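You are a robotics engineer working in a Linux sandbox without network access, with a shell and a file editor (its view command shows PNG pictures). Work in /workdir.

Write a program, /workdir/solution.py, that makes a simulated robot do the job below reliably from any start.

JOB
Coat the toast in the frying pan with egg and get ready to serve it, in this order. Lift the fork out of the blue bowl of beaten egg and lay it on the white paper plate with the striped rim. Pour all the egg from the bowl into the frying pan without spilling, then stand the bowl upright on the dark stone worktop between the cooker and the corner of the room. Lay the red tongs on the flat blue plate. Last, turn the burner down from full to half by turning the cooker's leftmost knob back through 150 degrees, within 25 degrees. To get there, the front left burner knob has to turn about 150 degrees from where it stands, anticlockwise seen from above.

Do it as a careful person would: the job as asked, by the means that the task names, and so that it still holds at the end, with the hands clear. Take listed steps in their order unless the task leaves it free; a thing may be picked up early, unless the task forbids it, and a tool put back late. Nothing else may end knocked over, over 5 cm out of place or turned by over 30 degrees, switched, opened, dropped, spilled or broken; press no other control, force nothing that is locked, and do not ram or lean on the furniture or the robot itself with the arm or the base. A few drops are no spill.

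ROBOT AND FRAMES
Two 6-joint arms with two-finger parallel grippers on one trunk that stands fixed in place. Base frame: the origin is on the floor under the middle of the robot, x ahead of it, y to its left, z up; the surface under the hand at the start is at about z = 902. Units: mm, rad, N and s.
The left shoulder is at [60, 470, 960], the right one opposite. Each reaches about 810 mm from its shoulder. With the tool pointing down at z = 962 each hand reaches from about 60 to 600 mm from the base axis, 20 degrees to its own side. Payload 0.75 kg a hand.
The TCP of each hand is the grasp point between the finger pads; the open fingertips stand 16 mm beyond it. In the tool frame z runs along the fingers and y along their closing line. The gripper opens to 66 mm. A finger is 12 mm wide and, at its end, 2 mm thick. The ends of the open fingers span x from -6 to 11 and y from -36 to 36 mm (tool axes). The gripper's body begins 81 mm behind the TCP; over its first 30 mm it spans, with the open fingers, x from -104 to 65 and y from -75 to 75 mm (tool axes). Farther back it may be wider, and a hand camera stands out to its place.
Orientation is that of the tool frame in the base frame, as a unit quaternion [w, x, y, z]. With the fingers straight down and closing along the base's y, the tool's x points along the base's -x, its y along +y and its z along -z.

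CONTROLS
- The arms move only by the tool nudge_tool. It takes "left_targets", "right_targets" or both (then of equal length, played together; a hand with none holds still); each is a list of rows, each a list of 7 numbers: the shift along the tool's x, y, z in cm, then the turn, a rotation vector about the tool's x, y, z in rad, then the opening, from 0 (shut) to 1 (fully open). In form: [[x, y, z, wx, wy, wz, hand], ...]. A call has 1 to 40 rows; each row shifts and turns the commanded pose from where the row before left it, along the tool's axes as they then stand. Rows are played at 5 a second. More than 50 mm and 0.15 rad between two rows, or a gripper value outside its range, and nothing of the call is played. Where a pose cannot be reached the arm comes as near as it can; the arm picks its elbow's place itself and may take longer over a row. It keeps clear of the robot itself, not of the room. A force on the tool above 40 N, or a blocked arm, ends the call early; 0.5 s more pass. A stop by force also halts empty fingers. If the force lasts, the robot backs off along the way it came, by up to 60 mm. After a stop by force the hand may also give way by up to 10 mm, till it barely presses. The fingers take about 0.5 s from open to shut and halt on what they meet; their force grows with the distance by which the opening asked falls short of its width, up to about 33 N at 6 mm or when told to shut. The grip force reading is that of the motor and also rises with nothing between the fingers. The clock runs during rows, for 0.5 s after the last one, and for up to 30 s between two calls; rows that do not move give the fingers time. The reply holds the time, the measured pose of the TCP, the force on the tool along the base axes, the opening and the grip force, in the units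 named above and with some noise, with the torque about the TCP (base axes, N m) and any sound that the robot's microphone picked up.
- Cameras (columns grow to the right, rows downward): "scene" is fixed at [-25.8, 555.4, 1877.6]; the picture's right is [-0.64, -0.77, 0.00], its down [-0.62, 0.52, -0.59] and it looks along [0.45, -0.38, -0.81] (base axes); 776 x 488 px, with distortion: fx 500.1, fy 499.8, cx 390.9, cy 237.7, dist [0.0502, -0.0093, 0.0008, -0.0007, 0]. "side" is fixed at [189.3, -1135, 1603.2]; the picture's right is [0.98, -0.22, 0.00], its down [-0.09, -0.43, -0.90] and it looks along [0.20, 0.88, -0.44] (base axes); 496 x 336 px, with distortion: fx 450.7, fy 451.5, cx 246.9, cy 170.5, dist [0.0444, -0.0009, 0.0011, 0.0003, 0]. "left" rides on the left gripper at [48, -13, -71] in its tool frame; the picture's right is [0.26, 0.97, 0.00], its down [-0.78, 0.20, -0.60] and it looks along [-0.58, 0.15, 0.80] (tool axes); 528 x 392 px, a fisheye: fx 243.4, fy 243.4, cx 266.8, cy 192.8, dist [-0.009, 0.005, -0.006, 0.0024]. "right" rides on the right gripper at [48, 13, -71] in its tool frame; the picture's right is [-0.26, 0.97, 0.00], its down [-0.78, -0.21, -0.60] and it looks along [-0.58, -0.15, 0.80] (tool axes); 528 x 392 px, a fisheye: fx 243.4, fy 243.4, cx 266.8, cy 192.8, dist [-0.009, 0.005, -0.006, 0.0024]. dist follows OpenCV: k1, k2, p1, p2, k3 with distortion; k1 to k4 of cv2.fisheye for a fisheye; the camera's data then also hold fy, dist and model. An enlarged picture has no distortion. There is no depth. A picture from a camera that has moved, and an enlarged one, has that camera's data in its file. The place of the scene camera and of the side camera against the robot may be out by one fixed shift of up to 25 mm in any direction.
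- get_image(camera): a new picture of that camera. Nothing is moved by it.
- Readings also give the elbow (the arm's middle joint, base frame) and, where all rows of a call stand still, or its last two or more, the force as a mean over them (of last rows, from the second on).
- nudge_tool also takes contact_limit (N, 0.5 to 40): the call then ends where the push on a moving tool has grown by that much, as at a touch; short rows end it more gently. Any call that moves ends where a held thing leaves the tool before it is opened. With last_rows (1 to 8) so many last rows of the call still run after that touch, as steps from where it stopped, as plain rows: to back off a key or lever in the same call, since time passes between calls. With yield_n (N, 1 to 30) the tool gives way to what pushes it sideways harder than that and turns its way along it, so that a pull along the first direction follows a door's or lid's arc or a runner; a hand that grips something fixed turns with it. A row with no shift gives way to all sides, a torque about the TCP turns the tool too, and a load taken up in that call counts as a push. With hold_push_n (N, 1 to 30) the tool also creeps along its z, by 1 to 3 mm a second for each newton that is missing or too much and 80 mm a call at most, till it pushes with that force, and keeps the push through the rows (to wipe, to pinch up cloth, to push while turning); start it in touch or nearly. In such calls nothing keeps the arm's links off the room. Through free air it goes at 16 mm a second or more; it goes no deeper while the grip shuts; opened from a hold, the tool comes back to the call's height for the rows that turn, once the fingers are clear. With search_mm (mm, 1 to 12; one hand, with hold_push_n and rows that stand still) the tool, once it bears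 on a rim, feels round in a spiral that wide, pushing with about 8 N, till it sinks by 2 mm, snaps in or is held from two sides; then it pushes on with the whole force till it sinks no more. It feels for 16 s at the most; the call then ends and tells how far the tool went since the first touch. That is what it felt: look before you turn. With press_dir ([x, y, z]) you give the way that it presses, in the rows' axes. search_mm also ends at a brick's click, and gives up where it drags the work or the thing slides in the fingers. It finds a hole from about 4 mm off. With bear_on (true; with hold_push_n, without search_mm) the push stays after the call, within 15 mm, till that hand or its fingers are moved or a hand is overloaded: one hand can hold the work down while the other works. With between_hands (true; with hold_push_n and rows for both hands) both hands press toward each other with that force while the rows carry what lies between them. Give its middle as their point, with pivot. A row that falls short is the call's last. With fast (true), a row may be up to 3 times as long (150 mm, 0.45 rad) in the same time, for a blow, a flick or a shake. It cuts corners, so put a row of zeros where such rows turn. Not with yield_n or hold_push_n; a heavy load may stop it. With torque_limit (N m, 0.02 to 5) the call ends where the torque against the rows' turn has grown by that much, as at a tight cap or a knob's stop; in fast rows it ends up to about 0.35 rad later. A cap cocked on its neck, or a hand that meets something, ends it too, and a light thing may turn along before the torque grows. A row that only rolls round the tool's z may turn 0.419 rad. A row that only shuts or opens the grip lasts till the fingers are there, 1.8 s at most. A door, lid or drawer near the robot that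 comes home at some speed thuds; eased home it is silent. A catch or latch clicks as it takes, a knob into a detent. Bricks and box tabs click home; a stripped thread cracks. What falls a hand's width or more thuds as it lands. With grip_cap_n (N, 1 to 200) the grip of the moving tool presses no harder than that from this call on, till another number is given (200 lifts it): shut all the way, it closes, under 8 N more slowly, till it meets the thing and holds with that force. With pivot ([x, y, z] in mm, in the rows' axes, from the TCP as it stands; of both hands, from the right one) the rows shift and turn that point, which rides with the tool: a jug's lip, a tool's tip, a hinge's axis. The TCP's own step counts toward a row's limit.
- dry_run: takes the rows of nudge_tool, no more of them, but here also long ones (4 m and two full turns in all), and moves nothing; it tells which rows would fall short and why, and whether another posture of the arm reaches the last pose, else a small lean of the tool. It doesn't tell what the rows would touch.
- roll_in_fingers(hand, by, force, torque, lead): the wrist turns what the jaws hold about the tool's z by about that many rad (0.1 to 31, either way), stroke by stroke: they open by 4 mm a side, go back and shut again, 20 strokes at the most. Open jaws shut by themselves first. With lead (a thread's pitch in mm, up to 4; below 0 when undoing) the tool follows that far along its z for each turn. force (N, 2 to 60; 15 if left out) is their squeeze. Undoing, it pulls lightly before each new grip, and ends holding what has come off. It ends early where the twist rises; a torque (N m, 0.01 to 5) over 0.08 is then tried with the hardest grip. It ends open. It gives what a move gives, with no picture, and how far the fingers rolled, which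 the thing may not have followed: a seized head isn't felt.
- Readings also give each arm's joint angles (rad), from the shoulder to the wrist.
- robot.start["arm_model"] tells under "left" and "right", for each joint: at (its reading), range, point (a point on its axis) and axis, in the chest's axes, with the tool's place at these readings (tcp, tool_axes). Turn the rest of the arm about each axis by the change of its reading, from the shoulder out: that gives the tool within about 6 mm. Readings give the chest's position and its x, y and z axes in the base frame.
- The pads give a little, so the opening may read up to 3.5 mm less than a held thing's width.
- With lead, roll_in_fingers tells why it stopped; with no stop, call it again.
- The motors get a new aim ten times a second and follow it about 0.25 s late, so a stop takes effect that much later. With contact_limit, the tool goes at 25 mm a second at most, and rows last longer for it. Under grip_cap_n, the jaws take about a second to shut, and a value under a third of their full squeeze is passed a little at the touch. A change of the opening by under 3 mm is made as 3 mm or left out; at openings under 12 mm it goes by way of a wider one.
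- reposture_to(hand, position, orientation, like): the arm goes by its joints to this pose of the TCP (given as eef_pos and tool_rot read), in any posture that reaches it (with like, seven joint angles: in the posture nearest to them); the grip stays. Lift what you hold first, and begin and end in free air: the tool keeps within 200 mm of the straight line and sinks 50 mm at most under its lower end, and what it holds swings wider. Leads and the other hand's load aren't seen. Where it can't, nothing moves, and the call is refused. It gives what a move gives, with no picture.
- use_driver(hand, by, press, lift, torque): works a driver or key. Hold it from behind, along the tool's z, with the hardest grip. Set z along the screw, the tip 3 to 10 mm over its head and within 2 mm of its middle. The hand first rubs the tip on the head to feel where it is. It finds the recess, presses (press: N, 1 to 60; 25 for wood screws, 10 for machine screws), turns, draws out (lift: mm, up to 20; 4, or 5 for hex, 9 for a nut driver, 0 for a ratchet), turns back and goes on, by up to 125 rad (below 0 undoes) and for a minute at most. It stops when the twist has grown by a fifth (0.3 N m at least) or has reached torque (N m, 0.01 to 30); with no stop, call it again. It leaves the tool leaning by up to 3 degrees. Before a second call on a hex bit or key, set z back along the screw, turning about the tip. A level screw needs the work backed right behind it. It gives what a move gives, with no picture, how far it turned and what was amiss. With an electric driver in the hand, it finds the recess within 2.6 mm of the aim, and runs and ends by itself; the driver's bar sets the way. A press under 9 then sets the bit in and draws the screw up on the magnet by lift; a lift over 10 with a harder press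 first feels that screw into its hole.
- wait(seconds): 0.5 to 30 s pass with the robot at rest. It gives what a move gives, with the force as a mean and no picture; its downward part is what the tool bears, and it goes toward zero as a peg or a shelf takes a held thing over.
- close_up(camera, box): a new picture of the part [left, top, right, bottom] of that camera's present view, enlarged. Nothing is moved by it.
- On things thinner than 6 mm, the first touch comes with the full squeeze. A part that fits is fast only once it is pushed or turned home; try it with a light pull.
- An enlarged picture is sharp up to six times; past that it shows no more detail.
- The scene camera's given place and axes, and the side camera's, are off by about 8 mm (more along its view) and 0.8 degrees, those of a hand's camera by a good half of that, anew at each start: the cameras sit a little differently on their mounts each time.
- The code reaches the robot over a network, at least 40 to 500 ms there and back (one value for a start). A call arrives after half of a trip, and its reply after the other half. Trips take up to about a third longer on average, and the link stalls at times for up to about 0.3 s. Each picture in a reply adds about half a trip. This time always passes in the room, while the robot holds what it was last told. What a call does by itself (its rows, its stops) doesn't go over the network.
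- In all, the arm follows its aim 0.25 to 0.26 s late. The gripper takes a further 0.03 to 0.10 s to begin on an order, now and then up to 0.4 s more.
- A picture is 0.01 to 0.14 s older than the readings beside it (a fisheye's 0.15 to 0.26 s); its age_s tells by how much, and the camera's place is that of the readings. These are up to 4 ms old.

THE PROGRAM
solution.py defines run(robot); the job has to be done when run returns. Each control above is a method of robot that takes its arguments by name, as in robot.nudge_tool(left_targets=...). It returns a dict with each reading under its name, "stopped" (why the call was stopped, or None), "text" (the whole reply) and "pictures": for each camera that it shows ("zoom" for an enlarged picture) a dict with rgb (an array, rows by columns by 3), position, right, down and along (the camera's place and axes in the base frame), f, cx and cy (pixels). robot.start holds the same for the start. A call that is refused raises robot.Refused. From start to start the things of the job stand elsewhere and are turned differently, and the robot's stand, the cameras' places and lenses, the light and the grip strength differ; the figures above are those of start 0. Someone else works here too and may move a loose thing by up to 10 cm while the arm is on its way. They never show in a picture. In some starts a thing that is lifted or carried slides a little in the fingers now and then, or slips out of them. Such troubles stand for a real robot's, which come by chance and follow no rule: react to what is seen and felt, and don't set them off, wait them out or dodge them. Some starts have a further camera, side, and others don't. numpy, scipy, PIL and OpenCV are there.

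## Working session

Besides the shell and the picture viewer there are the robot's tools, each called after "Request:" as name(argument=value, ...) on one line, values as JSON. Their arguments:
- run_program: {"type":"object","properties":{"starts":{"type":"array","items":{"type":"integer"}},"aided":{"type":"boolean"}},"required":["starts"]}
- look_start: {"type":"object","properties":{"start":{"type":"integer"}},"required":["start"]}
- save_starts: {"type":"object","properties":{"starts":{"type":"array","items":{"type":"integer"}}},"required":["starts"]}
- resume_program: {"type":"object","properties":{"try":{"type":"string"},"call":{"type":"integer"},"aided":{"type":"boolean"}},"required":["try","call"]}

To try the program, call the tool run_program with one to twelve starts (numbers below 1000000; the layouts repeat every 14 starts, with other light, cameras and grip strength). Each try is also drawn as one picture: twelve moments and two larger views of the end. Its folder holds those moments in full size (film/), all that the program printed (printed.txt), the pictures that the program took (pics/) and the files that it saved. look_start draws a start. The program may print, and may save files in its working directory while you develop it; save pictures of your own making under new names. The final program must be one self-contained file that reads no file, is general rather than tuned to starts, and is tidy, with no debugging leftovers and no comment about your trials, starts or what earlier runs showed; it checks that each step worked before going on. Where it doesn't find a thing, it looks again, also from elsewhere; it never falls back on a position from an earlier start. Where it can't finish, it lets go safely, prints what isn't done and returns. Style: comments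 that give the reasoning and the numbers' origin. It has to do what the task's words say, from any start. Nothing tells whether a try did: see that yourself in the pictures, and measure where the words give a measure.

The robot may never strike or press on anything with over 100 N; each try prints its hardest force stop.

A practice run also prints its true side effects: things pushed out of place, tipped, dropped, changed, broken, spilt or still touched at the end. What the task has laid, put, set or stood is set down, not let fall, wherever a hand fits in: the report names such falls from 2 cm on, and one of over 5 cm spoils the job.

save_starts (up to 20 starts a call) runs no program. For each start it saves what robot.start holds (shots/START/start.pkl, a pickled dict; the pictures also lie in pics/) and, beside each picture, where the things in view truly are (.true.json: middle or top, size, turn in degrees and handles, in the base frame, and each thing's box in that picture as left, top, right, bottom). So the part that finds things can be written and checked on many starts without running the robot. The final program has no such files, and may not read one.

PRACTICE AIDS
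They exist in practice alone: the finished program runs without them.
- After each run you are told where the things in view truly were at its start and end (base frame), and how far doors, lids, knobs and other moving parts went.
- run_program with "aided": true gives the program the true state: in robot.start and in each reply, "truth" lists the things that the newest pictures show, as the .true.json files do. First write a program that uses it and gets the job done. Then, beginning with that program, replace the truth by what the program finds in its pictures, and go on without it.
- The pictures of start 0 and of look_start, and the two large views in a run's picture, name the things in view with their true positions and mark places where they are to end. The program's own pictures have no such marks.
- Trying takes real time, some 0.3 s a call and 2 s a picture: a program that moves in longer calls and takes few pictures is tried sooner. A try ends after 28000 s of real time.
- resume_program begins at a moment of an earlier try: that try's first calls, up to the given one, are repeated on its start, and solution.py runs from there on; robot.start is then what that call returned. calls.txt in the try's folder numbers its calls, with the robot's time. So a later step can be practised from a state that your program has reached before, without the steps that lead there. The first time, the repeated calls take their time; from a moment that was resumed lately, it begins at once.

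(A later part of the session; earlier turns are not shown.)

```bash
cd /workdir && cat dev/p3_see.py
```

```text
# ---------------------------------------------------------------- finding things

def plane_grid(centre, half, step, axes=np.eye(3)):
    """A square grid of points round centre in the plane of the first two axes; rows go along the first."""
    s = np.arange(-half, half + step / 2, step)
    return centre + s[:, None, None] * axes[:, 0] + s[None, :, None] * axes[:, 1]


def mean_under(image, kernel, least=0.5):
    """At each cell, the mean of the seen cells under the kernel; NaN where less than a share of them is seen."""
    kernel = (kernel / kernel.sum()).astype(np.float32)
    seen = cv2.filter2D(np.isfinite(image).astype(np.float32), -1, kernel, borderType=cv2.BORDER_CONSTANT)
    total = cv2.filter2D(np.nan_to_num(image).astype(np.float32), -1, kernel, borderType=cv2.BORDER_CONSTANT)
    return np.where(seen > least, total / np.maximum(seen, 1e-3), np.nan)


def ring_kernel(inner, outer, step):
    r = norm(plane_grid(np.zeros(3), step * np.ceil(outer / step), step), axis=2)
    return (r >= inner) & (r <= outer)


def best_cell(score, grid):
    score = np.nan_to_num(score, nan=-9)
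    cell = np.unravel_index(score.argmax(), score.shape)
    return score[cell], grid[cell]


def edge_rays(view, layer, points, outward, reach, least, in_sight=1.0):
    """For each point, the ray to where the layer falls most steeply within reach along outward; NaN if nowhere.

    Also tells at which points the given share of that stretch is in sight.
    """
    offsets = np.linspace(-reach - 2, reach + 2, int(4 * reach) + 9)  # half-millimetre steps
    profile = view.sample(points[:, None] + offsets[:, None] * outward[:, None], layer)
    fall = ndimage.gaussian_filter1d(np.nan_to_num(profile[:, :-4] - profile[:, 4:]), 1.0, axis=1)
    k = np.clip(fall.argmax(1), 1, fall.shape[1] - 2)
    before, peak, after = (fall[np.arange(len(k)), k + d] for d in (-1, 0, 1))
    shift = offsets[k + 2] + 0.25 * np.clip((before - after) / np.minimum(before - 2 * peak + after, -1e-9), -1, 1)
    seen = np.isfinite(profile).mean(1) >= in_sight
    rays = unit(points + shift[:, None] * outward - view.C)
    return np.where((seen & (peak > least))[:, None], rays, np.nan), seen


def fit_ring(view, layer, centre, radius, least=0.03, give=15.0, far_side=False):
    """Fit a level round rim to the edges in a picture; its height may stray by about give.

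    Returns its centre, the share of the rim that is in sight, and the share of that which lies on an edge.
    """
    outward, first = level(np.arange(0, 2 * np.pi, rad(2))), centre

    def miss(c):
        return norm(view.C + rays * ((c[2] - view.C[2]) / rays[:, 2:]) - c, axis=1) - radius

    for reach in (14, 8, 4, 3):
        points = centre + radius * outward
        rays, seen = edge_rays(view, layer, points, outward, reach, least)
        if far_side:  # on the near side the wall shows below the rim and makes the outline
            seen &= (unit(view.C - points) * outward).sum(1) < 0.1
        rays = rays[seen & np.isfinite(rays[:, 0])]
        if len(rays) < 20:
            return centre, seen.mean(), 0.0
        centre = least_squares(lambda c: np.r_[np.arcsinh(miss(c) / (reach / 6)), (c - first) / [100, 100, give]],
                               centre, loss="cauchy").x
    return centre, seen.mean(), (np.abs(miss(centre)) < 1.5).sum() / seen.sum()


# Sizes as the hand cameras measure them; heights are above the worktop.
BOWL_R, BOWL_H, EAR_R, EAR_SPREAD = 95.0, 57.0, 120.0, rad(22)
PAPER_R, PAPER_H = 84.0, 12.0
PLATE_R, PLATE_H = 100.0, 18.0
PAN_R, PAN_H, TOAST_H = 124.0, 53.0, 18.0
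# The middle line of the pan's handle: distances from the pan's middle, and heights. It is 30 wide and 20 thick.
HANDLE = ([PAN_R, 180, 215, 250, 290], [46, 57, 67, 70, 63])
FORK_H, TONGS_H, TONGS_UP = 22.0, 15.0, 14.0  # where they are gripped; what the blue plate adds to that
# Half the fork's width along its length, from the end of the handle to the tines.
FORK_SHAPE = ([-68, -60, -36, -10, 10, 15, 30, 68], [4, 7, 5.5, 3.7, 2.7, 3.3, 10.5, 10])
FORK_ARCH = ([-68, 15, 68], [-17, 4, -17])  # likewise its height, as it lies with the tines down


class Thing(SimpleNamespace):
    """What was seen of a thing: its place (at), how well it matched (score) and whatever else its finder tells."""
    pitch, kind = 0.0, None  # a fallen fork may lie aslant, and is handled in a way of its own


def search_grid(near, span, size, z, step):
    """A level grid that holds a thing of the given size anywhere within span of near, and where it may lie."""
    grid = plane_grid(at_height(near, z), step * np.ceil((span + size) / step), step)
    return grid, np.where(norm(grid[..., :2] - near[:2], axis=2) <= span, 0.0, np.nan)


def bowl_roughly(view, top, near, span):
    """The middle of the bowl's blue rim to some 5 mm, even from so near that the fingers hide half of it; or None."""
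    grid, allowed = search_grid(near, span, 120, top + BOWL_H, 4)
    blue = view.sample(grid, "blue").clip(0, 0.2)
    score = mean_under(blue, ring_kernel(84, 93, 4), 0.4) - mean_under(blue, ring_kernel(100, 116, 4), 0.3)
    score, centre = best_cell(score + allowed, grid)
    return centre if score > 0.05 else None


def find_bowl(view, top, near, span):
    """The bowl; at is the rim's middle, ears the heading of the line through its two ears."""
    centre = bowl_roughly(view, top, near, span)
    if centre is None:
        return None
    centre, in_sight, on_edge = fit_ring(view, "b-r", centre, BOWL_R, far_side=True)
    if in_sight < 0.25 or on_edge < 0.4 or abs(centre[2] - top - BOWL_H) > 30:  # the ears take a quarter of the rim
        return None
    angles = np.arange(0, 2 * np.pi, rad(2))
    outward = level(angles)
    beyond = view.sample(centre - [0, 0, 4] + outward[:, None] * np.arange(102, 109)[:, None], "blue")
    vote = np.nan_to_num(beyond.clip(0.02, 0.1).mean(1) - 0.06)
    vote[(unit(view.C - centre - BOWL_R * outward) * outward).sum(1) > 0.3] = 0  # the wall shows there
    on_ear = np.clip(1 + (EAR_SPREAD - np.abs(wrap(angles[:90, None] - angles, np.pi))) / rad(5), 0, 2) - 1
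    return Thing(at=centre, score=in_sight * on_edge / norm(view.C - centre), ears=angles[(on_ear @ vote).argmax()])


def find_paper_plate(view, top, near, span):
    """The paper plate: white in the middle, striped round it, dark beyond."""
    grid, allowed = search_grid(near, span, 105, top + PAPER_H, 2)
    white = view.sample(grid, "white")
    stripes = np.abs(white - mean_under(white, np.ones((7, 7))))
    score = mean_under(white, ring_kernel(0, 55, 2), 0.25) - mean_under(white, ring_kernel(92, 104, 2), 0.25)
    score = np.minimum(score, 6 * mean_under(stripes, ring_kernel(68, 78, 2), 0.25))
    score, centre = best_cell(score + allowed, grid)
    if score < 0.25:
        return None
    centre, in_sight, on_edge = fit_ring(view, "light", centre, PAPER_R, give=6)
    if in_sight < 0.25 or on_edge < 0.6:
        return None
    return Thing(at=centre, score=in_sight * on_edge / norm(view.C - centre))


def find_butter(view, plate):
    """The pale yellow pat of butter on the paper plate; offset is from the plate's middle."""
    grid, allowed = search_grid(plate.at, 45, 14, plate.at[2] - 4, 2)
    yellow = mean_under(view.sample(grid, "yellow"), ring_kernel(0, 11, 2)) + allowed
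    score, centre = best_cell(yellow - np.nanmedian(np.r_[yellow.ravel(), 0]), grid)
    return Thing(offset=centre - plate.at, score=unit(view.C - centre)[2]) if score > 0.02 else None


def find_blue_plate(view, top, near, span):
    grid, allowed = search_grid(near, span, 125, top + PLATE_H, 4)
    blue = view.sample(grid, "blue").clip(0, 0.15)
    score = mean_under(blue, ring_kernel(50, 96, 4), 0.15) - mean_under(blue, ring_kernel(104, 122, 4), 0.15)
    score, centre = best_cell(score + allowed, grid)
    if score < 0.06:
        return None
    centre, in_sight, on_edge = fit_ring(view, "b-r", centre, PLATE_R, give=6)
    if in_sight < 0.15 or on_edge < 0.7 or abs(centre[2] - top - PLATE_H) > 20:  # the bowl's rim is 40 mm higher
        return None
    return Thing(at=centre, score=in_sight * on_edge / norm(view.C - centre))


def find_pan(view, top, near, span):
    """The pan by its rim's light edge, sought round the golden toast and, as egg may hide that, round near."""
    grid, allowed = search_grid(near, span, 110, top + TOAST_H, 4)
    golden = view.sample(grid, "golden").clip(0, 0.15) * (view.sample(grid, "light") > 0.3)
    score = mean_under(golden, ring_kernel(0, 50, 4), 0.6) - 2 * mean_under(golden, ring_kernel(78, 104, 4), 0.4)
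    rims = []
    for middle in best_cell(score + allowed, grid)[1], near:
        grid, allowed = search_grid(middle, 50, 135, top + PAN_H, 2)
        light = np.log(view.sample(grid, "light").clip(0, 0.4) + 0.04)
        rim, beyond, wall = (mean_under(light, ring_kernel(r, r + 4, 2), 0.4) for r in (119, 126, 108))
        rims.append(best_cell(np.minimum(rim - beyond, 2 * (rim - wall) + 0.1) + allowed, grid))
    contrast, centre = max(rims, key=lambda rim: rim[0])
    centre, in_sight, on_edge = fit_ring(view, "light", centre, PAN_R, least=0.01, give=4)
    if in_sight < 0.4 or contrast * on_edge < 0.13 or abs(centre[2] - top - PAN_H) > 20:
        return None
    return Thing(at=centre, score=in_sight * on_edge / norm(view.C - centre))


def handle_line(pan, headings, along):
    """Points on the middle line of the pan's handle, were it at these headings."""
    rise = np.interp(along, *HANDLE) - PAN_H
    return pan.at + level(np.asarray(headings))[..., None, :] * along[:, None] + UP * rise[:, None]


def find_handle(views, pan, before=None):
    """The heading of the pan's handle, a bar that is redder than both its flanks; near the one before, if given."""
    angles = np.arange(0, 2 * np.pi, rad(0.5))
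    line, aside = handle_line(pan, angles, np.arange(140, 280, 4.0)) + 4 * UP, level(angles + np.pi / 2)[:, None]
    total, seen = 0, 0
    for view in views:
        left, middle, right = (view.sample(line + s * aside, "b-r") for s in (-24, 0, 24))
        ridge = np.clip((np.minimum(left, right) - middle) / 0.12, -1, 1)
        total, seen = total + np.nan_to_num(ridge), seen + np.isfinite(ridge)
    wood = ndimage.gaussian_filter1d((total / np.maximum(seen, 1)).mean(1), 4, mode="wrap")
    if before:
        wood[np.abs(wrap(angles - before.yaw)) > rad(40)] = 0
    find_handle.debug = wood  #DEV
    return Thing(yaw=angles[wood.argmax()], score=wood.max()) if wood.max() > 0.3 else None


def match_outline(image, grid, allowed, step, length, distance_outside, yaw=None):
    """The place and heading at which a shape best covers the image's high values and has low ones round it.

    Hidden parts count for nothing until they make up over a third of the shape. With yaw, only headings within
    11 degrees of it are tried.
    """
    u, v = plane_grid(np.zeros(3), step * np.ceil(length / step), step)[..., :2].transpose(2, 0, 1)
    seen, image = np.isfinite(image).astype(np.float32), np.nan_to_num(image).astype(np.float32)

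    def mean(weights):
        total, share = (cv2.filter2D(layer, -1, (weights / weights.sum()).astype(np.float32),
                                     borderType=cv2.BORDER_CONSTANT) for layer in (image, seen))
        return total / np.maximum(share, 0.65)

    def at_heading(a):
        d = distance_outside(u * np.cos(a) + v * np.sin(a), v * np.cos(a) - u * np.sin(a))
        inside, flank = np.clip(0.5 - d / step, 0, 1), np.clip(3 - np.abs(d - 4), 0, 1)
        return (*best_cell(mean(inside) - mean(flank) + allowed, grid), a)

    headings = rad(np.arange(0, 360, 4)) if yaw is None else yaw + rad(np.arange(-8, 9, 4))
    rough = max(map(at_heading, headings), key=lambda m: m[0])
    return max(map(at_heading, rough[2] + rad(np.arange(-3, 4))), key=lambda m: m[0])


def covered(view, grid, centre, radius):
    """Which cells of a grid lie in line with a level disc, as the camera sees them."""
    crossing = view.C + (grid - view.C) * (centre[2] - view.C[2]) / (grid[..., 2:] - view.C[2])
    return level_gap(crossing, centre) < radius


def steel_in_bowl(view, grid, bowl):
    """From 0 to 1, how little each cell looks like the egg or like the bowl's wall."""
    inside = covered(view, grid, bowl.at, BOWL_R - 7)
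    yellow, blue = (view.sample(grid, name) for name in ("yellow", "blue"))
    egg, wall = (np.nanpercentile(np.r_[colour[inside & (colour > 0.04)], 0.1], 50) for colour in (yellow, blue))
    odd = np.clip(1.6 - 2 * np.maximum(yellow / egg, 1.5 * blue / wall), 0, 1)
    odd[view.sample(grid, "white") > 0.72] *= 0.35  # a lamp's streak has the fork's shape, but is bright all over
    return np.where(inside, odd, np.nan)


def steel_on_paper(view, grid, paper):
    """From 0 to 1, how much fine detail each cell of the plate has: steel mirrors any shade, but never an even one."""
    floor = covered(view, grid, paper.at - 5 * UP, 59)  # inside the stripes
    light = np.where(floor, view.sample(grid, "r+g"), np.nan)  # without blue, the butter is as light as the plate
    filled = np.nan_to_num(np.where(np.isnan(light), mean_under(light, np.ones((15, 15)), 0.02), light))
    detail = np.abs(ndimage.gaussian_filter(filled, 0.7) - ndimage.gaussian_filter(filled, 2.5))
    odd = np.clip(detail / (0.03 + 0.04 * np.nanmedian(np.r_[light.ravel(), 1])), 0, 1)
    # Closing fills the fork between its edges; the blur above has widened it by 3 mm.
    odd = cv2.morphologyEx(odd, cv2.MORPH_CLOSE, ring_kernel(0, 5, 1).astype(np.uint8))
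    return np.where(np.isnan(light), np.nan, cv2.erode(odd, ring_kernel(0, 3, 1).astype(np.uint8)))


def find_fork(view, room, near, span, yaw=None):
    """The fork by its outline, in the bowl or on its plate; at is its middle, yaw the heading of its tines."""
    grid, allowed = search_grid(near, span, 80, near[2], 1)
    if level_gap(near, room.bowl.at) < level_gap(near, room.paper.at):
        steel, first, last, least = steel_in_bowl(view, grid, room.bowl), -34, 44, 0.55  # both ends are sunk in egg
    else:
        steel, first, last, least = steel_on_paper(view, grid, room.paper), -66, 64, 0.3

    def outside(u, v):
        return np.where((u < first) | (u > last), 99, np.abs(v) - np.interp(u, *FORK_SHAPE))

    score, centre, tines = match_outline(steel, grid, allowed, 1, 78, outside, yaw)
    find_fork.debug = score, centre, tines; find_fork.all = getattr(find_fork, 'all', [])[-2:] + [(round(score, 2), centre, round(np.degrees(tines)))]; find_fork.map = steel  #DEV
    return Thing(at=centre, score=score, yaw=tines) if score > least else None


def stray_steel(view, earlier, room):
    """From 0 to 1 for each pixel, how much it looks like steel that a picture from the same place didn't show.

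    The egg's middle and the plate's floor are plain enough to do without that picture. The dishes' rims are left
    out, since a falling fork may shift them.
    """
    rows, columns = np.indices(view.rgb.shape[:2])
    rays = view.bearings(np.dstack([columns, rows])).reshape(*rows.shape, 3) @ view.R.T
    ground = view.C + rays * (room.top + 15 - view.C[2]) / np.minimum(rays[..., 2:], -0.1)
    now, before = (ndimage.gaussian_filter(v.sample(ground, "light"), 0.7) for v in (view, earlier))
    low, high = ndimage.minimum_filter(before, 5), ndimage.maximum_filter(before, 5)  # the two fit within 2 pixels
    steel = np.clip(np.maximum(now - high, low - now) / 0.06 - 0.3, 0, 1)  # well above the grain
    steel[level_gap(ground, room.bowl.at) < 70] = 1
    # On its edge the fork is too thin to change the egg's colour, but it shows as a dark line.
    around = ndimage.grey_closing(np.nan_to_num(now), 7)
    line = ndimage.grey_dilation(np.nan_to_num(np.clip((around - now) / (0.1 * around + 0.02) - 0.5, 0, 1)), 3)
    odd = steel_in_bowl(view, ground, room.bowl)
    rim = ndimage.maximum_filter(np.fmax(view.sample(ground, "blue"), earlier.sample(ground, "blue")) > 0.08, 3)
    steel *= np.where(np.isnan(odd), np.where(rim, np.nan, 1),
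                      np.maximum(ndimage.grey_opening(np.nan_to_num(odd), 4), line))
    streak = ndimage.grey_opening(view.sample(ground, "white") > 0.72, 9)  # of a lamp: white, and wider than the fork
    steel[ndimage.maximum_filter(streak, 7) & np.isfinite(odd)] = np.nan
    for paper in room.first_paper, room.paper:
        steel[covered(view, ground, paper.at, PAPER_R + 4) & ~covered(view, ground, room.bowl.at, BOWL_R)] = np.nan
    steel = np.fmax(steel, steel_on_paper(view, ground, room.paper))
    if room.butter:  # its edges are fine detail, too
        steel[covered(view, ground, room.paper.at + room.butter.offset, 26)] = np.nan
    solid = ndimage.grey_closing(np.nan_to_num(steel), 4)  # joins the tines
    return np.where(np.isnan(steel + now), np.nan, solid).astype(np.float32)


def find_fallen_fork(views, room, near):
    """The fork in any pose, from the first round's pictures taken again.

    Each point in space is rated by the share of pictures that show stray steel there. The fork's pose is the one
    that covers most of that with none beside it, and in which it could rest. It is sought by ever finer random trials.
    """
    corner, along, chance = at_height(near - 200, room.top), np.linspace(-64, 64, 33), np.random.default_rng(0)
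    space = corner + 2.0 * np.indices((200, 200, 48)).transpose(1, 2, 3, 0)
    for view, before in zip(views, room.first_views):
        view.layers["steel"] = stray_steel(view, before, room)
    votes = np.array([view.sample(space.reshape(200, -1, 3), "steel") for view in views])
    share = (np.nansum(votes, 0) / np.maximum(np.isfinite(votes).sum(0), 4)).reshape(space.shape[:3])
    half_width, arch = (np.interp(along, *outline)[:, None] for outline in (FORK_SHAPE, FORK_ARCH))

    def spine(forks):  # a fork is its middle, the way of its tines and the way of its arch
        way = unit(forks[:, None, 3:6])
        across = unit(np.cross(forks[:, None, 6:], way))
        return forks[:, None, :3] + along[:, None] * way + arch * np.cross(way, across), across

    def on_both_sides(points, offset):
        return sum(ndimage.map_coordinates(share, (points + s * offset - corner).T / 2, order=1).T for s in (-1, 1)) / 2

    def rating(forks):
        (points, across), aside = spine(forks), unit(np.cross(UP, forks[:, None, 3:6]))
        z, edge = points[..., 2] - room.top, np.abs(half_width * across)[..., 2]
        in_bowl = level_gap(points, room.bowl.at) < 80
        # What is sunk in the egg, some 14 mm deep, can't show; it counts like a faint sighting.
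        shown = np.where(in_bowl & (z + edge < 14), 0.2, on_both_sides(points, (half_width - 2) * across))
        shown -= on_both_sides(points, (half_width + 7) * aside)
        in_solid = (z - edge < 4 * in_bowl - 5) | room.on_bowl_wall(points, 4) & (z < BOWL_H - 6)
        # Each half rests on something: the ground, the plate or the bowl's rim. Being propped up is the rarer case.
        slack = np.where(level_gap(points, room.paper.at) < PAPER_R, 18, 9)
        gap = (z - (BOWL_H - 3) * room.on_bowl_wall(points, 10) - slack).clip(0)
        afloat = gap[:, along <= 0].min(1) + gap[:, along >= 0].min(1) + 2.5 * (z.max(1) > 45)
        too_far = (level_gap(forks[:, :3], near) - 110).clip(0)  # for a bounce, and for the hand's run-on
        return shown.mean(1) - in_solid.sum(1) / 20 - afloat / 50 - too_far / 400

    ridge = (share - ndimage.uniform_filter(share, (15, 15, 1))).ravel()
    seeds = space.reshape(-1, 3)[chance.choice(ridge.argsort()[-2000:], 60000)]
    ways, arches = chance.normal(size=(2, *seeds.shape))
    forks = np.c_[0 * seeds, 60 * unit(ways * [1, 1, 0.3]), 20 * unit(arches)]
    forks[:, :3] = seeds - spine(forks)[0][np.arange(len(seeds)), chance.choice(len(along), len(seeds))]
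    for spread in 8, 8, 8, 4, 4, 4, 2, 2, 1:
        forks = forks[rating(forks).argsort()[-100:]]
        forks = np.vstack([forks, np.repeat(forks, 100, 0) + spread * chance.normal(size=(100 * len(forks), 9))])
    best = forks[[rating(forks).argmax()]]
    score, points = rating(best)[0], spine(best)[0][0]
    find_fallen_fork.debug = share, best[0], score  #DEV
    if score < 0.1:
        return None
    # The fingers close across the handle, which on its edge heads 14 degrees off the line between the ends.
    return Thing(at=best[0, :3], yaw=heading(best[0, :3] - points[0]), pitch=-np.arcsin(unit(best[0, 3:6])[2]),
                 score=score, propped=points[:, 2].max() > room.top + 45)


def find_tongs(view, near, span, yaw=None):
    """The tongs as a red V; at is the middle of its axis, yaw the heading of its tips."""
    grid, allowed = search_grid(near, span, 160, near[2], 2)
    red = (view.sample(grid, "red") / 0.25).clip(0, 1)

    def outside(u, v):  # the legs spread by 0.107 mm a mm, and are bare steel from 36 to 81
        leg = np.abs(np.abs(v) - 20 - 0.107 * u) - 3
        return np.where((np.abs(u) > 150) | (np.abs(u - 58) < 17), 99, np.maximum.reduce(
            [leg, np.abs(u) - 136, 22 - np.abs(u - 58)]))

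    score, centre, yaw = match_outline(red, grid, allowed, 2, 150, outside, yaw)
    find_tongs.debug = score, centre, yaw  #DEV
    return Thing(at=centre, score=score, yaw=yaw) if score > 0.35 else None


def egg_share(view, pose, inner, outer):
    """The share of yellow on what is seen of a ring at this pose; NaN if too little of it is seen."""
    grid = plane_grid(np.zeros(3), outer, 2.0)
    yellow = view.sample(placed(pose, grid), "yellow")[ring_kernel(inner, outer, 2.0)]
    seen = np.isfinite(yellow)
    return (yellow[seen] > 0.15).mean() if seen.mean() > 0.1 else np.nan


# The bowl's own frame: origin in the middle of its rim, z up, x towards the grip. Its rim is turned down outside.
BOWL_RINGS = (91, 0), (BOWL_R, -10), (78, -BOWL_H)


def seat_of_bowl(view, grip):
    """The tool's pose in the held bowl's frame, by the rim's outline in the holding hand's picture; or None.

    The bowl can turn about the fingertips in any way, but shift only a little.
    """
    outward, pin = level(np.arange(0, 2 * np.pi, rad(3))), grip[0]
    rings = np.array([r * outward + z * UP for r, z in BOWL_RINGS[:2]])
    x, spread = np.zeros(6), np.array([1, 1, 2, 0.2, 0.2, 0.2])

    def bowl(x):
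        return compose(compose(view.tool, invert(grip)), (pin + x[:3] - turn(x[3:]) @ pin, turn(x[3:])))

    def miss(x):
        to_point = placed(bowl(x), outline) - view.C
        return ((to_point - rays * norm(to_point, axis=1)[:, None]) * across).sum(1)

    for reach in (30, 16, 8, 4):
        sight = unit(placed(bowl(x), rings) - view.C)
        across = unit(np.cross(np.cross(UP, outward) @ bowl(x)[1].T, -sight[0]))
        across *= np.sign((across * (outward @ bowl(x)[1].T)).sum(1))[:, None]
        outline = rings[(sight * across).sum(2).argmax(0), np.arange(len(outward))]  # the outer of the two rings
        rays, seen = edge_rays(view, "deep blue", placed(bowl(x), outline), across, reach, 0.03, in_sight=0.5)
        good = np.isfinite(rays[:, 0])
        if good.sum() < 20:
            return None
        outline, rays, across = outline[good], rays[good], across[good]
        x = least_squares(lambda x: np.r_[np.arcsinh(miss(x) / (reach / 4)), x / spread], x, x_scale=spread,
                          loss="cauchy").x
    seat_of_bowl.debug = x[:3], np.degrees(x[3:]), (np.abs(miss(x)) < 1.5).sum(), seen.sum()  #DEV
    # An ear takes up to a third of the arc in sight.
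    return compose(invert(bowl(x)), view.tool) if (np.abs(miss(x)) < 1.5).sum() > 0.55 * seen.sum() else None


# The knob's own frame: origin where its axis meets the sloping panel, x up the slope, z out of the panel.
# The marks round it, measured in close-ups: the lamp, the dot of the burner's sign, "HI", "2" and "5".
PANEL = Ry(rad(-25))
MARKS = np.array([[-37.6, -42.1, 1], [38.9, 21.3, 0], [26.8, -22.7, 0], [-17.4, 29.4, 0], [-33.7, -6.7, 0]])
LAMP_H = -39.0  # above the worktop
BASE_H, BAR_H = 12.5, 30.0  # the tops of the knob's round base and of its bar, above the panel


def find_lamp(view, top, near, span):
    """The cooker's red lamp, 10 mm wide, which glows between the two left knobs while a burner is on."""
    grid, allowed = search_grid(near, span, 20, top + LAMP_H, 2)
    glow = view.sample(grid, "red").clip(0, 0.06) / 0.06 * view.sample(grid, "light").clip(0, 0.6) / 0.6
    round_it = cv2.dilate(np.nan_to_num(glow), ring_kernel(11, 16, 2).astype(np.uint8))
    score, centre = best_cell(mean_under(glow, ring_kernel(0, 4.5, 2)) - round_it + allowed, grid)
    return Thing(at=centre, score=score) if score > 0.45 else None


def find_knob(view, near):
    """The leftmost knob by the marks round it: its frame (at, axes) and the angle of its white pointer."""
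    x, spread = np.zeros(6), np.array([30, 30, 15, 0.02, 0.02, 0.1])

    def miss(x):
        to_mark = near + x[:3] + MARKS @ (turn(x[3:]) @ PANEL).T - view.C
        return to_mark - rays * norm(to_mark, axis=1)[:, None]

    for reach in (7, 4, 3):
        at, axes, rays = near + x[:3], turn(x[3:]) @ PANEL, []
        for mark in MARKS:
            grid = plane_grid(at + axes @ mark, reach + 8, 0.25, axes)
            white = view.sample(grid, "white")
            white = np.nan_to_num(white, nan=np.nanmin(np.r_[white.ravel(), 1]))
            blob = ndimage.gaussian_filter(white, 10) - ndimage.gaussian_filter(white, 20)
            rays.append(unit(best_cell(blob[32:-32, 32:-32], grid[32:-32, 32:-32])[1] - view.C))
        x = least_squares(lambda x: np.r_[miss(x).ravel() / (reach / 8), x / spread], x, x_scale=spread,
                          loss="cauchy").x
    find_knob.debug=(miss(x)@axes,x)  #DEV
    if (norm(miss(x), axis=1) < 1.0).sum() < 4:
        return None
    at, axes = near + x[:3], turn(x[3:]) @ PANEL
    angles = np.arange(0, 2 * np.pi, rad(1))
    line = level(angles)[:, None] * np.arange(10, 18.0)[:, None] + BAR_H * UP  # the pointer runs from 8 to 19 mm
    left, middle, right = (view.sample(at + (line + s * level(angles + np.pi / 2)[:, None]) @ axes.T, "white")
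                           for s in (3, 0, -3))
    stroke = np.nan_to_num(middle - np.maximum(left, right))
    stroke = ndimage.gaussian_filter1d(np.median(stroke, axis=1), 3, mode="wrap")
    if stroke.max() < 0.1:
        return None
    return Thing(at=at, axes=axes, pointer=angles[stroke.argmax()], score=stroke.max())
```

```bash
cd /workdir && diff dev/main.py dev/x4.py; ls runs 2>/dev/null | tail -5; ls -d */ | head; cat dev/story.sh; cat /tmp/k8.py; cat /tmp/k1.py
```

```text
422,433c422,444
< _play = Arm.play; _dropped = set()  #DEV
< def _drop_play(arm, rows, **k):  #DEV
<     if DROP and arm.held and not hasattr(arm.held, 'ears') and arm.side not in _dropped and len(rows) > 8:  #DEV
<         _dropped.add(arm.side); n = 2 + int(4 * (abs(arm.robot.start['left_ft_force'][0] * 7.3 + arm.robot.start['right_ft_force'][2] * 3.1 + arm.chain.mirror * .2) % 1))  #DEV
<         _play(arm, rows[:n] + [r[:6] + [0.3 + 0.4 * (arm.side == 'right')] for r in rows[n:n + 2]], **k); _play(arm, [STILL + [0.0]] * 3); SAY('DROP', n, arm.load[0]); return 'dropped'  #DEV
<     return _play(arm, rows, **k)  #DEV
< Arm.play = _drop_play  #DEV
< _run = run  #DEV
< def run(robot):  #DEV
<     try: _run(robot)  #DEV
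<     except Exception: traceback.print_exc()  #DEV
<     finally: DUMP()  #DEV
---
> 
> def run(robot):
>     arm, room = Arm(robot, "right"), Room()
>     try:
>         views = get_bearings(arm, room)
>         ahead = np.array([520, -200, 0])
>         room.plate = best_of(find_blue_plate(v, room.top, ahead, 480) for v in views)
>         room.top = room.plate.at[2] - PLATE_H
>         room.pan = best_of(find_pan(v, room.top, ahead, 480) for v in views); room.handle = find_handle(views, room.pan)
>         t = best_of(find_tongs(v, at_height(room.plate.at, room.top + TONGS_H), 280) for v in views)
>         for u, force in (-30, 200), (-30, 4), (-15, 4), (0, 4), (15, 4):
>             t = seek_tongs(arm, room, t.at, False)
>             R = tool_down(0.0, rad(0)); grip = np.array([u, 0, 0]) - 8 * R[:, 2], R
>             pose = compose(lying(t), grip)
>             travel(arm, room, raised(pose, 60), gap=25); arm.opening = 66
>             arm.move([raised(pose, 25)], speed=80); arm.settle(); arm.follow([pose], speed=50, free=False)
>             arm.opening = 0; arm.play([STILL + [0.0]] * 12, grip_cap_n=force)
>             arm.follow([raised(pose, 40)], speed=40, rest=8)
>             v = arm.look(); tr = [x for x in v.truth if 'tongs' in x['name']]
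>             print(u, force, arm.width, arm.reply['right_gripper_force'], arm.pose[0].round(), [(x['centre'], x['yaw'], x.get('tilt'), x.get('size')) for x in tr])
>             arm.follow([raised(pose, -1)], speed=30, free=False); arm.grip(66, rows=3); arm.move([raised(pose, 60)])
>     except Exception: traceback.print_exc()
>     finally: DUMP()
026_start84
026_start98
027_start51
028_start58
029_start57
dev/
pics/
runs/
shots/
start0/
# story.sh run from-pattern lines
awk "/$2/{f=1} f" runs/$1/trace.txt | grep -E '^  >|view|stopped' | sed 's/array//g; s/  */ /g; s/np.float32//g' | awk '/^ view/{v=$2; next} {print "v" v, $0}' | cut -c1-${4:-150} | head -${3:-14}
exec(open('/workdir/dev/load.py').read())
from multiprocessing import Pool
import inspect
src=open('/workdir/dev/p3_see.py').read(); src=src[src.index('def seat_of_bowl'):src.index("# The knob's own frame")]
if 'reaches' not in src:
    exec(src.replace('def seat_of_bowl(view, grip)','def seat_of_bowl(view, grip, reaches)').replace('in (30, 16, 8, 4)','in reaches'))
def seat_views(run):
    t=open(f'runs/{run}/trace.txt').read(); m=re.search(r'> rim grip \S+ \S+ \[(.*?)\]',t)
    if not m or t.count('> rim grip')>1: return None
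    V,d=load(run); ids=[int(x) for x in re.findall(r'view (\d+) left[^\n]*\n  > seat',t)]
    y=float(m.group(1).split()[1]); lean=min(rad([-40,-30,30,40]),key=lambda l:abs(-3*np.sin(l)-y))
    g=[rim_grip(lean,f) for f in (0,np.pi) if seat_of_bowl(V[ids[0]],rim_grip(lean,f),(30,16,8,4)) is not None]
    return [V[i] for i in ids],g[0]
def ang(a,b): return -1 if a is None else np.degrees(apart(a,b)[1])
def scheme(v,g,S):
    for r in S:
        x=seat_of_bowl(v,g,r)
        if x is not None: return x
SS={'old':[(30,16,8,4)],'8,4':[(8,4),(30,16,8,4)],'4,4':[(4,4),(30,16,8,4)],'5,3':[(5,3),(30,16,8,4)]}
def one(run):
    s=seat_views(run)
    if not s: return None
    V,g=s; g1=seat_of_bowl(V[0],g,(30,16,8,4)); rng=np.random.default_rng(1); out={}
    for k,S in SS.items():
        out[k]=[ang(scheme(v,g,S),g) for v in V]; out[k+' adopt']=[ang(scheme(v,g1,S),g1) for v in V[1:]]
        rng=np.random.default_rng(1); out[k+' turned']=[]
        for v in V[1:]:
            w=unit(rng.normal(size=3))*rad(rng.uniform(6,15)); out[k+' turned'].append(ang(scheme(v,(g1[0],turn(w)@g1[1]),S),g1))
    return out
if __name__=='__main__':
    runs=[f.split('/')[1] for f in sorted(glob.glob('runs/02[2567]*/trace.txt')+glob.glob('runs/017*/trace.txt'))]
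    with Pool(2) as p: R=[r for r in p.map(one,runs) if r]
    for k in R[0]:
        a=np.concatenate([r[k] for r in R]); print(k,len(a),'none',(a<0).sum(),'>4:',(a>4).sum(),'>6:',(a>6).sum(),'max',a.max().round(1),'median',np.median(a).round(1))
exec(open('/workdir/dev/load.py').read())
exec(open('/workdir/dev/main.py').read().split('_play = ')[0])
def setup(run):
    V,d=load(run); txt=open(f'runs/{run}/trace.txt').read(); room=Room()
    g=lambda n:Thing(at=np.array(eval(re.search(n+r' \(\(\[(.*?)\]',txt).group(1))))
    room.pan=g('> pan'); room.top=g('> bowl').at[2]-BOWL_H
    room.handle=Thing(yaw=float(re.search(r'handle Thing\(yaw=([\d.]+)',txt).group(1)))
    k=np.array(eval(re.search(r'> knob None \(\(\[(.*?)\]',txt).group(1)))
    i=int(re.search(r'view (\d+) left[^\n]*\n  > knob None',txt).group(1))
    room.knob=find_knob(V[i],k)
    return Thing(chain=V[i].chain),room
if __name__=='__main__':
  arm,room=setup('025_start56'); knob=room.knob; by=rad(150)
  line = handle_line(room.pan, room.handle.yaw, np.arange(PAN_R, 290, 3.0))
  handle = cKDTree(np.vstack([line + side * level(room.handle.yaw + np.pi / 2) for side in (-5, 5)]))
  angles = knob.pointer + np.linspace(0, by, int(abs(by) / rad(12)) + 2)
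  for lean in rad([0,8,16,20,24,28]):
    out=[]
    for lean_to,flip,_ in box_points(rad(np.arange(0,360,20)),(0,np.pi),[0]):
        contact = knob.at + (BAR_H - 7) * knob.axes[:, 2]
        poses = [(contact - 11 * R[:, 2], R) for R in (knob.axes @ tool_down(a + flip, lean, lean_to) for a in angles)]
        spare = min(arm.chain.margin(*pose) for pose in poses)
        gaps=[handle.query(np.vstack([hand_points(arm, pose), finger_points(pose, 15)]))[0].min()-10 for pose in poses]
        if spare>5 and not arm.chain.passes_end(poses): out.append((min(gaps),np.degrees(lean_to),flip,spare,gaps))
    for o in sorted(out,key=lambda o:-o[0])[:2]: print(round(np.degrees(lean)),np.array(o[:4]),np.round(o[4]).astype(int))
```

```bash
cd /workdir && cat dev/p1_core.py
```

```text
"""Coat the toast with egg and get ready to serve it.

The arms' readings are off by some degrees, so the program first looks round with both hand cameras and
works out the joints' zero errors from those pictures. From then on it knows where its fingers and cameras
truly are, finds each thing anew just before it reaches for it, and checks each step by eye or by feel.
Lengths are in mm, in the base frame; angles are in rad unless they go through rad().
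"""
from contextlib import suppress
from types import SimpleNamespace

import cv2
import numpy as np
import scipy.sparse as sparse
from scipy import ndimage
from scipy.optimize import least_squares
from scipy.sparse.linalg import spsolve
from scipy.spatial import cKDTree
from scipy.spatial.transform import Rotation

rad = np.radians
norm = np.linalg.norm
UP = np.array([0.0, 0.0, 1.0])
DOWN = np.diag([-1.0, 1.0, -1.0])  # the tool pointing down, closing along y


class Failed(Exception):
    """A step could not be done; the text says what is amiss."""


class Slipped(Exception):
    """The shut fingers hold nothing any more; the argument is where the thing's middle last was."""


# ---------------------------------------------------------------- geometry

def unit(v):
    v = np.asarray(v, float)
    return v / (norm(v, axis=-1, keepdims=True) + 1e-12)


def turn(vector):
    """The matrix of a rotation vector."""
    return cv2.Rodrigues(np.array(vector, float))[0]


def rotvec(R):
    return Rotation.from_matrix(R).as_rotvec()


def Rz(a):
    c, s = np.cos(a), np.sin(a)
    return np.array([[c, -s, 0], [s, c, 0], [0, 0, 1.0]])


def Ry(a):
    c, s = np.cos(a), np.sin(a)
    return np.array([[c, 0, s], [0, 1.0, 0], [-s, 0, c]])


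def wrap(a, period=2 * np.pi):
    return (a + period / 2) % period - period / 2


def level(a):
    """The level unit vector(s) at heading a."""
    return np.stack([np.cos(a), np.sin(a), np.zeros_like(a, float)], -1)


def heading(v):
    return np.arctan2(v[1], v[0])


def at_height(p, z):
    return np.array([p[0], p[1], z], float)


def tool_down(yaw=0.0, lean=0.0, lean_to=0.0):
    """The tool pointing down, turned by yaw about the vertical, then its tip leaned towards heading lean_to."""
    return turn(-lean * level(lean_to + np.pi / 2)) @ Rz(yaw) @ DOWN


def between(a, b, s):
    """The pose a fraction s of the way from pose a to pose b; a pose is (position, rotation matrix)."""
    return a[0] + s * (b[0] - a[0]), a[1] @ turn(s * rotvec(a[1].T @ b[1]))


def apart(a, b):
    """The distance and the angle between two poses."""
    return np.array([norm(b[0] - a[0]), norm(rotvec(a[1].T @ b[1]))])


def compose(a, b):
    return a[0] + a[1] @ b[0], a[1] @ b[1]


def invert(a):
    return -a[1].T @ a[0], a[1].T


def raised(pose, height):
    return pose[0] + height * UP, pose[1]


def backed(pose, distance):
    """The tool's pose, drawn back along its fingers."""
    return pose[0] - distance * pose[1][:, 2], pose[1]


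def placed(pose, points):
    """Points given in a pose's own frame, in the frame that the pose is given in."""
    return pose[0] + points @ pose[1].T


def level_gap(a, b):
    return norm((a - b)[..., :2], axis=-1)


def box_points(xs, ys, zs):
    return np.array([[x, y, z] for x in xs for y in ys for z in zs], float)


# ---------------------------------------------------------------- the arms' kinematics

# Link lengths as robot.start["arm_model"] gives them: the elbow lies 300 along and 60 beside the upper arm.
UPPER, FOREARM, HAND = np.array([60.0, 0.0, 300.0]), 300.0, 200.0
UPPER_LEN, UPPER_BEND = norm(UPPER), np.arctan2(UPPER[0], UPPER[2])
JOINTS = [0, 1, 3, 4, 5, 6]  # the third of the seven readings is no joint
# How far each joint gives under the arm's weight, in rad per mm of lever (fitted to pictures of the room).
SAG = np.array([0.0, 0.0, 6e-5, 0.0, 0.0, 0.0])


class Chain:
    """One arm's joints, and the errors of its readings as far as they have been worked out."""

    def __init__(self, side, model, chest):
        self.shoulder = np.array(chest, float) + model["point"][1]
        self.mirror = -1.0 if side == "left" else 1.0  # the left arm's rolling joints count the other way
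        self.limits = np.array(model["range"], float)[JOINTS]
        # Zero errors of the six joints, then shift and turn of the camera on its mount.
        self.errors, self.shift = np.zeros(12), np.zeros(3)

    def forward(self, q):
        """The TCP's position and rotation, the elbow and the wrist."""
        m = self.mirror
        R = Rz(m * q[0]) @ Ry(q[1])
        elbow = self.shoulder + R @ UPPER
        R = R @ Ry(q[2])
        wrist = elbow + R[:, 2] * FOREARM
        R = R @ Rz(m * q[3]) @ Ry(q[4]) @ Rz(m * q[5])
        return wrist + R[:, 2] * HAND, R, elbow, wrist

    def stretch(self, p, R):
        """The distance from shoulder to wrist; the straight arm gives 606."""
        return norm(p - R[:, 2] * HAND - self.shoulder)

    def inverse(self, p, R):
        """The joint angles with the elbow up and the wrist bent down; out of reach, those of the straight arm."""
        w = p - R[:, 2] * HAND - self.shoulder
        bend = np.arccos(np.clip((w @ w - UPPER_LEN ** 2 - FOREARM ** 2) / (2 * UPPER_LEN * FOREARM), -1, 1))
        lift = np.arctan2(np.hypot(w[0], w[1]), w[2]) - np.arctan2(FOREARM * np.sin(bend),
                                                                   UPPER_LEN + FOREARM * np.cos(bend))
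        M = (Rz(heading(w)) @ Ry(lift + bend)).T @ R
        m = self.mirror
        return np.array([m * heading(w), lift - UPPER_BEND, bend + UPPER_BEND, m * np.arctan2(M[1, 2], M[0, 2]),
                         np.arccos(np.clip(M[2, 2], -1, 1)), m * np.arctan2(M[2, 1], -M[2, 0])])

    def joint_error(self, q, errors):
        p, R, elbow, wrist = self.forward(q)
        lever = level(self.mirror * q[0]) @ ((p + wrist) / 2 - elbow)
        return errors[:6] + SAG * lever

    def adopt(self, errors):
        """Pictures leave a shift of the whole arm open. It is chosen so that the fingertips are read rightly in a
        plain pose ahead of the shoulder, which brings both arms into one frame within a few mm."""
        self.errors, self.shift = errors, np.zeros(3)
        plain = self.shoulder + [340, 0, 40]
        self.shift = plain - self.true_pose(plain, DOWN)[0]

    def true_pose(self, p, R, errors=None):
        """Where the tool is when it is read at (p, R)."""
        q = self.inverse(p, R)
        p, R = self.forward(q + self.joint_error(q, self.errors if errors is None else errors))[:2]
        return p + self.shift, R

    def readings(self, p, R):
        """The joint angles that are read when the tool is truly at (p, R)."""
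        q = self.inverse(p - self.shift, R)
        return q - self.joint_error(q, self.errors)

    def camera_pose(self, read, mount, errors):
        p, R = self.true_pose(*read, errors)
        return p + R @ (mount[0] + errors[6:9]), R @ turn(errors[9:]) @ mount[1]

    def margin(self, p, R):
        """How comfortably a true pose is reached: mm of spare stretch, or of joint travel at the hand's length."""
        q = self.readings(p, R)
        spare = np.minimum(q - self.limits[:, 0], self.limits[:, 1] - q)[[0, 1, 3, 4, 5]].min()
        straight_wrist = q[4] - 0.15  # there the two rolling joints would have to flip
        return min(UPPER_LEN + FOREARM - self.stretch(p - self.shift, R), HAND * min(spare, straight_wrist))

    def passes_end(self, poses):
        """Whether the last joint would have to pass its end to go through these closely spaced poses."""
        return np.abs(np.diff([self.readings(*pose)[5] for pose in poses])).max() > np.pi

    def way_margin(self, a, b):
        """The least margin on the straight way between two poses."""
        way = [between(a, b, s) for s in np.linspace(0, 1, 7)]
        return -np.inf if self.passes_end(way) else min(self.margin(*pose) for pose in way[1:-1])


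# ---------------------------------------------------------------- pictures

# Shares of a colour in the whole brightness, so that they hold in any light; the 40 tames the grain in the dark.
COLOURS = {
    "blue": lambda r, g, b: (b - r) / (r + g + b + 40),
    "deep blue": lambda r, g, b: np.clip((b - r) / (r + g + b + 40), 0, 0.15),  # shading on blue then makes no edge
    "yellow": lambda r, g, b: (np.minimum(r, g) - b) / (r + g + b + 40),
    "golden": lambda r, g, b: np.minimum(r - b, 3 * (r - g) - 1.5 * (g - b)) / (r + g + b + 100),  # toast, wood
    "red": lambda r, g, b: (r - np.maximum(g, b)) / (r + g + b + 40),
    "white": lambda r, g, b: np.minimum(np.minimum(r, g), b) / 255,
    "light": lambda r, g, b: (r + g + b) / 765,
    "r+g": lambda r, g, b: (r + g) / 510,
    "b-r": lambda r, g, b: (b - r) / 255,
}

# One finger as four cross-sections (tool axes, y from its inner face), measured in pictures, plus 2 mm all round.
FINGER = np.array([[[x, y, z] for x in xs for y in ys] for z, xs, ys in [
    (18, (-7, 11), (-2, 5)), (0, (-12, 17), (-2, 12)), (-45, (-27, 34), (1, 29)), (-78, (-22, 32), (4, 34))]], float)


class View:
    """A hand camera's fisheye picture with the camera's pose (C, R), which follows the arm's calibration."""

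    def __init__(self, picture, chain, read, opening):
        self.rgb = np.ascontiguousarray(picture["rgb"])
        self.f = np.array([picture["f"], picture["fy"]], float)
        self.centre = np.array([picture["cx"], picture["cy"]], float)
        self.dist = np.r_[picture["dist"][::-1], 1]
        axes = Rotation.from_matrix(np.array([picture[k] for k in ("right", "down", "along")]).T).as_matrix()
        self.chain, self.read, self.opening = chain, read, opening
        self.mount = compose(invert(read), (np.array(picture["position"], float), axes))
        self.place()

    def place(self):
        self.C, self.R = self.chain.camera_pose(self.read, self.mount, self.chain.errors)
        self.tool = self.chain.true_pose(*self.read)
        self.layers = {}

    def layer(self, name):
        """One of the COLOURS as an image, with NaN where the fingers or the lens's black corners hide the room."""
        if name not in self.layers:
            image = COLOURS[name](*self.rgb.astype(np.float32).transpose(2, 0, 1))
            self.layers[name] = np.where(self.hidden(), np.float32("nan"), image)
        return self.layers[name]

    def hidden(self):
        if "hidden" not in self.layers:
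            rows, columns = np.indices(self.rgb.shape[:2])
            mask = (np.hypot(columns - self.centre[0], rows - self.centre[1]) > 1.08 * self.f[0]).astype(np.uint8)
            for side in (-1, 1):
                corners = placed(self.tool, (FINGER + [0, self.opening / 2, 0]) * [1, side, 1])
                # Straight edges bend in a fisheye, so the finger is filled in as many thin slices.
                steps = np.linspace(0, len(corners) - 1, 25)
                slices = [corners[int(s)] + s % 1 * (corners[int(np.ceil(s))] - corners[int(s)]) for s in steps]
                for pair in zip(slices, slices[1:]):
                    pixels = np.clip(self.project(np.vstack(pair)), -3000, 3000).astype(np.int32)
                    cv2.fillConvexPoly(mask, cv2.convexHull(pixels), 1)
            self.layers["hidden"] = mask > 0
        return self.layers["hidden"]

    def bearings(self, pixels):
        """Unit rays through pixels, in the camera's axes."""
        xy = (np.asarray(pixels, float).reshape(-1, 2) - self.centre) / self.f
        a = bent = norm(xy, axis=1) + 1e-12
        for _ in range(6):
            a = bent / np.polyval(self.dist, a * a)
        return np.c_[xy * (np.sin(a) / bent)[:, None], np.cos(a)]

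    def project(self, points):
        c = (points - self.C) @ self.R
        r = norm(c[..., :2], axis=-1, keepdims=True) + 1e-12
        a = np.minimum(np.arctan2(r, c[..., 2:]), 1.5)
        return c[..., :2] * a * np.polyval(self.dist, a * a) / r * self.f + self.centre

    def sample(self, points, name=None):
        """A layer's values at a 2-D grid of points, NaN where they aren't seen."""
        uv = self.project(points).astype(np.float32)
        if name is None: return cv2.remap(self.rgb, uv[..., 0], uv[..., 1], cv2.INTER_LINEAR)  #DEV
        return cv2.remap(self.layer(name), uv[..., 0], uv[..., 1], cv2.INTER_LINEAR, borderValue=float("nan"))


# ---------------------------------------------------------------- calibration

def feature_tracks(views):
    """Points of the room seen in three views or more, as lists of (view number, bearing)."""
    sift = cv2.SIFT_create(nfeatures=1500, contrastThreshold=0.012, enable_precise_upscale=True)
    found = []
    for view in views:
        keys, desc = sift.detectAndCompute(cv2.cvtColor(view.rgb, cv2.COLOR_RGB2GRAY), None)
        if desc is None:
            keys, desc = [], np.zeros((0, 128), np.float32)
        pixels = np.array([k.pt for k in keys]).reshape(-1, 2)
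        found.append((pixels, view.bearings(pixels), np.sqrt(desc / (desc.sum(1, keepdims=True) + 1e-6))))
    parent = {}

    def root(node):
        while parent.setdefault(node, node) != node:
            node = parent[node]
        return node

    for i, (pix_i, ray_i, desc_i) in enumerate(found):
        for j, (pix_j, ray_j, desc_j) in enumerate(found[:i]):
            if min(len(pix_i), len(pix_j)) < 20:
                continue
            alike = desc_i @ desc_j.T
            a, b = np.arange(len(pix_i)), alike.argmax(1)
            second, best = np.sqrt(np.maximum(2 - 2 * np.partition(alike, -2, axis=1)[:, -2:], 1e-9)).T
            keep = (alike.argmax(0)[b] == a) & (best < 0.8 * second)  # mutual, and Lowe's ratio test
            keep &= norm(pix_i - pix_j[b], axis=1) > 3  # what stays put in the picture is the fingers
            wi, wj = ray_i @ views[i].R.T, ray_j[b] @ views[j].R.T
            # The readings are good to some degrees (0.15 rad allowed), which already rules out wild matches.
            keep &= np.abs((unit(np.cross(wi, views[j].C - views[i].C)) * wj).sum(1)) < 0.15
            keep &= ((wi * wj).sum(1) > 0.6) & (ray_i[:, 2] > 0.3) & (ray_j[b, 2] > 0.3)
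            a, b = a[keep], b[keep]
            if len(a) < 14:
                continue
            inliers = cv2.findEssentialMat(ray_i[a, :2] / ray_i[a, 2:], ray_j[b, :2] / ray_j[b, 2:], np.eye(3),
                                           cv2.USAC_MAGSAC, 0.999, 0.004)[1]  # 0.004 rad is one pixel
            if inliers is not None and inliers.sum() >= 12:
                for u, v in zip(a[inliers.ravel() > 0], b[inliers.ravel() > 0]):
                    parent[root((i, u))] = root((j, v))
    groups = {}
    for node in list(parent):
        groups.setdefault(root(node), []).append(node)
    return [[(i, found[i][1][u]) for i, u in group] for group in groups.values()
            if len(group) >= 3 and len({i for i, _ in group}) == len(group)]


def calibrate(chain, views):
    """Bundle adjustment: find the joint and mount errors under which all views agree on the room's points.

    Returns, for each view, how many of its points then lie within a pixel of where they should.
    """
    points, seen_in, seen_point, bearings = [], [], [], []
    for track in feature_tracks(views):
        origins = np.array([views[i].C for i, _ in track])
        rays = np.array([views[i].R @ b for i, b in track])
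        across = np.eye(3) - rays[:, :, None] * rays[:, None, :]
        if np.linalg.eigvalsh(across.sum(0))[0] < 0.01:  # rays nearly parallel: no depth
            continue
        x = np.linalg.solve(across.sum(0), np.einsum("nij,nj->i", across, origins))
        if (unit(x - origins) * rays).sum(1).min() > 0.98 and norm(x - origins, axis=1).min() > 80:
            seen_in += [i for i, _ in track]
            bearings += [b for _, b in track]
            seen_point += [len(points)] * len(track)
            points.append(x)
    n = len(views)
    if len(points) < 30:
        return np.zeros(n, int)
    X, vi, pi, bearings = np.array(points), np.array(seen_in), np.array(seen_point), np.array(bearings)
    errors, own = chain.errors.copy(), np.zeros((n, 6))
    # Expected sizes: the task's 2 to 6 degrees come from the wrist; a mount is off by some mm and half a degree.
    # Each view may also stray from the model by a little (own), for the play in the gears.
    spread = np.r_[rad([0.1, 0.7, 0.7, 3, 3, 3]), [5] * 3, rad([0.4] * 3),
                   np.tile([0.5] * 3 + [rad(0.08)] * 3, n), np.full(X.size, 1e3)]
    steps = np.r_[[1e-4] * 6, [1e-2] * 3, [1e-4] * 3]
    columns = np.c_[np.tile(np.arange(12), (len(vi), 1)), 12 + vi[:, None] * 6 + np.arange(6),
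                    12 + own.size + pi[:, None] * 3 + np.arange(3)]
    f = views[0].f[0]
    for round_ in range(25):
        C, R, slope = np.zeros((n, 3)), np.zeros((n, 3, 3)), np.zeros((n, 6, 12))
        for i, v in enumerate(views):
            c, r = chain.camera_pose(v.read, v.mount, errors)
            for k, h in enumerate(steps):
                ck, rk = chain.camera_pose(v.read, v.mount, errors + h * np.eye(12)[k])
                d = rk @ r.T
                slope[i, :, k] = np.r_[ck - c, d[2, 1], d[0, 2], d[1, 0]] / h
            C[i], R[i] = c + own[i, :3], turn(own[i, 3:]) @ r
        to_point = X[pi] - C[vi]
        u, w = unit(to_point), np.einsum("nij,nj->ni", R[vi], bearings)
        miss = norm(u - w, axis=1) * f
        # A Cauchy loss that narrows from 10 pixels to 0.6; a good feature is right to 0.4 pixels.
        weight = f / 0.4 / np.sqrt(1 + (miss / max(0.6, 10 * 0.75 ** round_)) ** 2)
        by_point = (np.eye(3) - u[:, :, None] * u[:, None, :]) / norm(to_point, axis=1)[:, None, None]
        by_pose = np.concatenate([-by_point, np.cross(np.eye(3), w[:, None, :])], 2)
        blocks = np.concatenate([by_pose @ slope[vi], by_pose, by_point], 2) * weight[:, None, None]
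        J = sparse.csr_matrix((blocks.ravel(), (np.repeat(np.arange(3 * len(vi)), 21),
                                                np.repeat(columns, 3, 0).ravel())), (3 * len(vi), len(spread)))
        prior = np.r_[errors, own.ravel(), np.zeros(X.size)] / spread ** 2
        change = -spsolve((J.T @ J + sparse.diags(spread ** -2)).tocsc(),
                          J.T @ ((u - w) * weight[:, None]).ravel() + prior)
        errors += change[:12]
        own += change[12:12 + own.size].reshape(own.shape)
        X += change[-X.size:].reshape(X.shape)
    chain.adopt(errors)
    for view in views:
        view.place()
    calibrate.debug = dict(X=X, own=own, miss=miss, vi=vi, pi=pi)  #DEV
    return np.bincount(vi[miss < 1], minlength=n)
```

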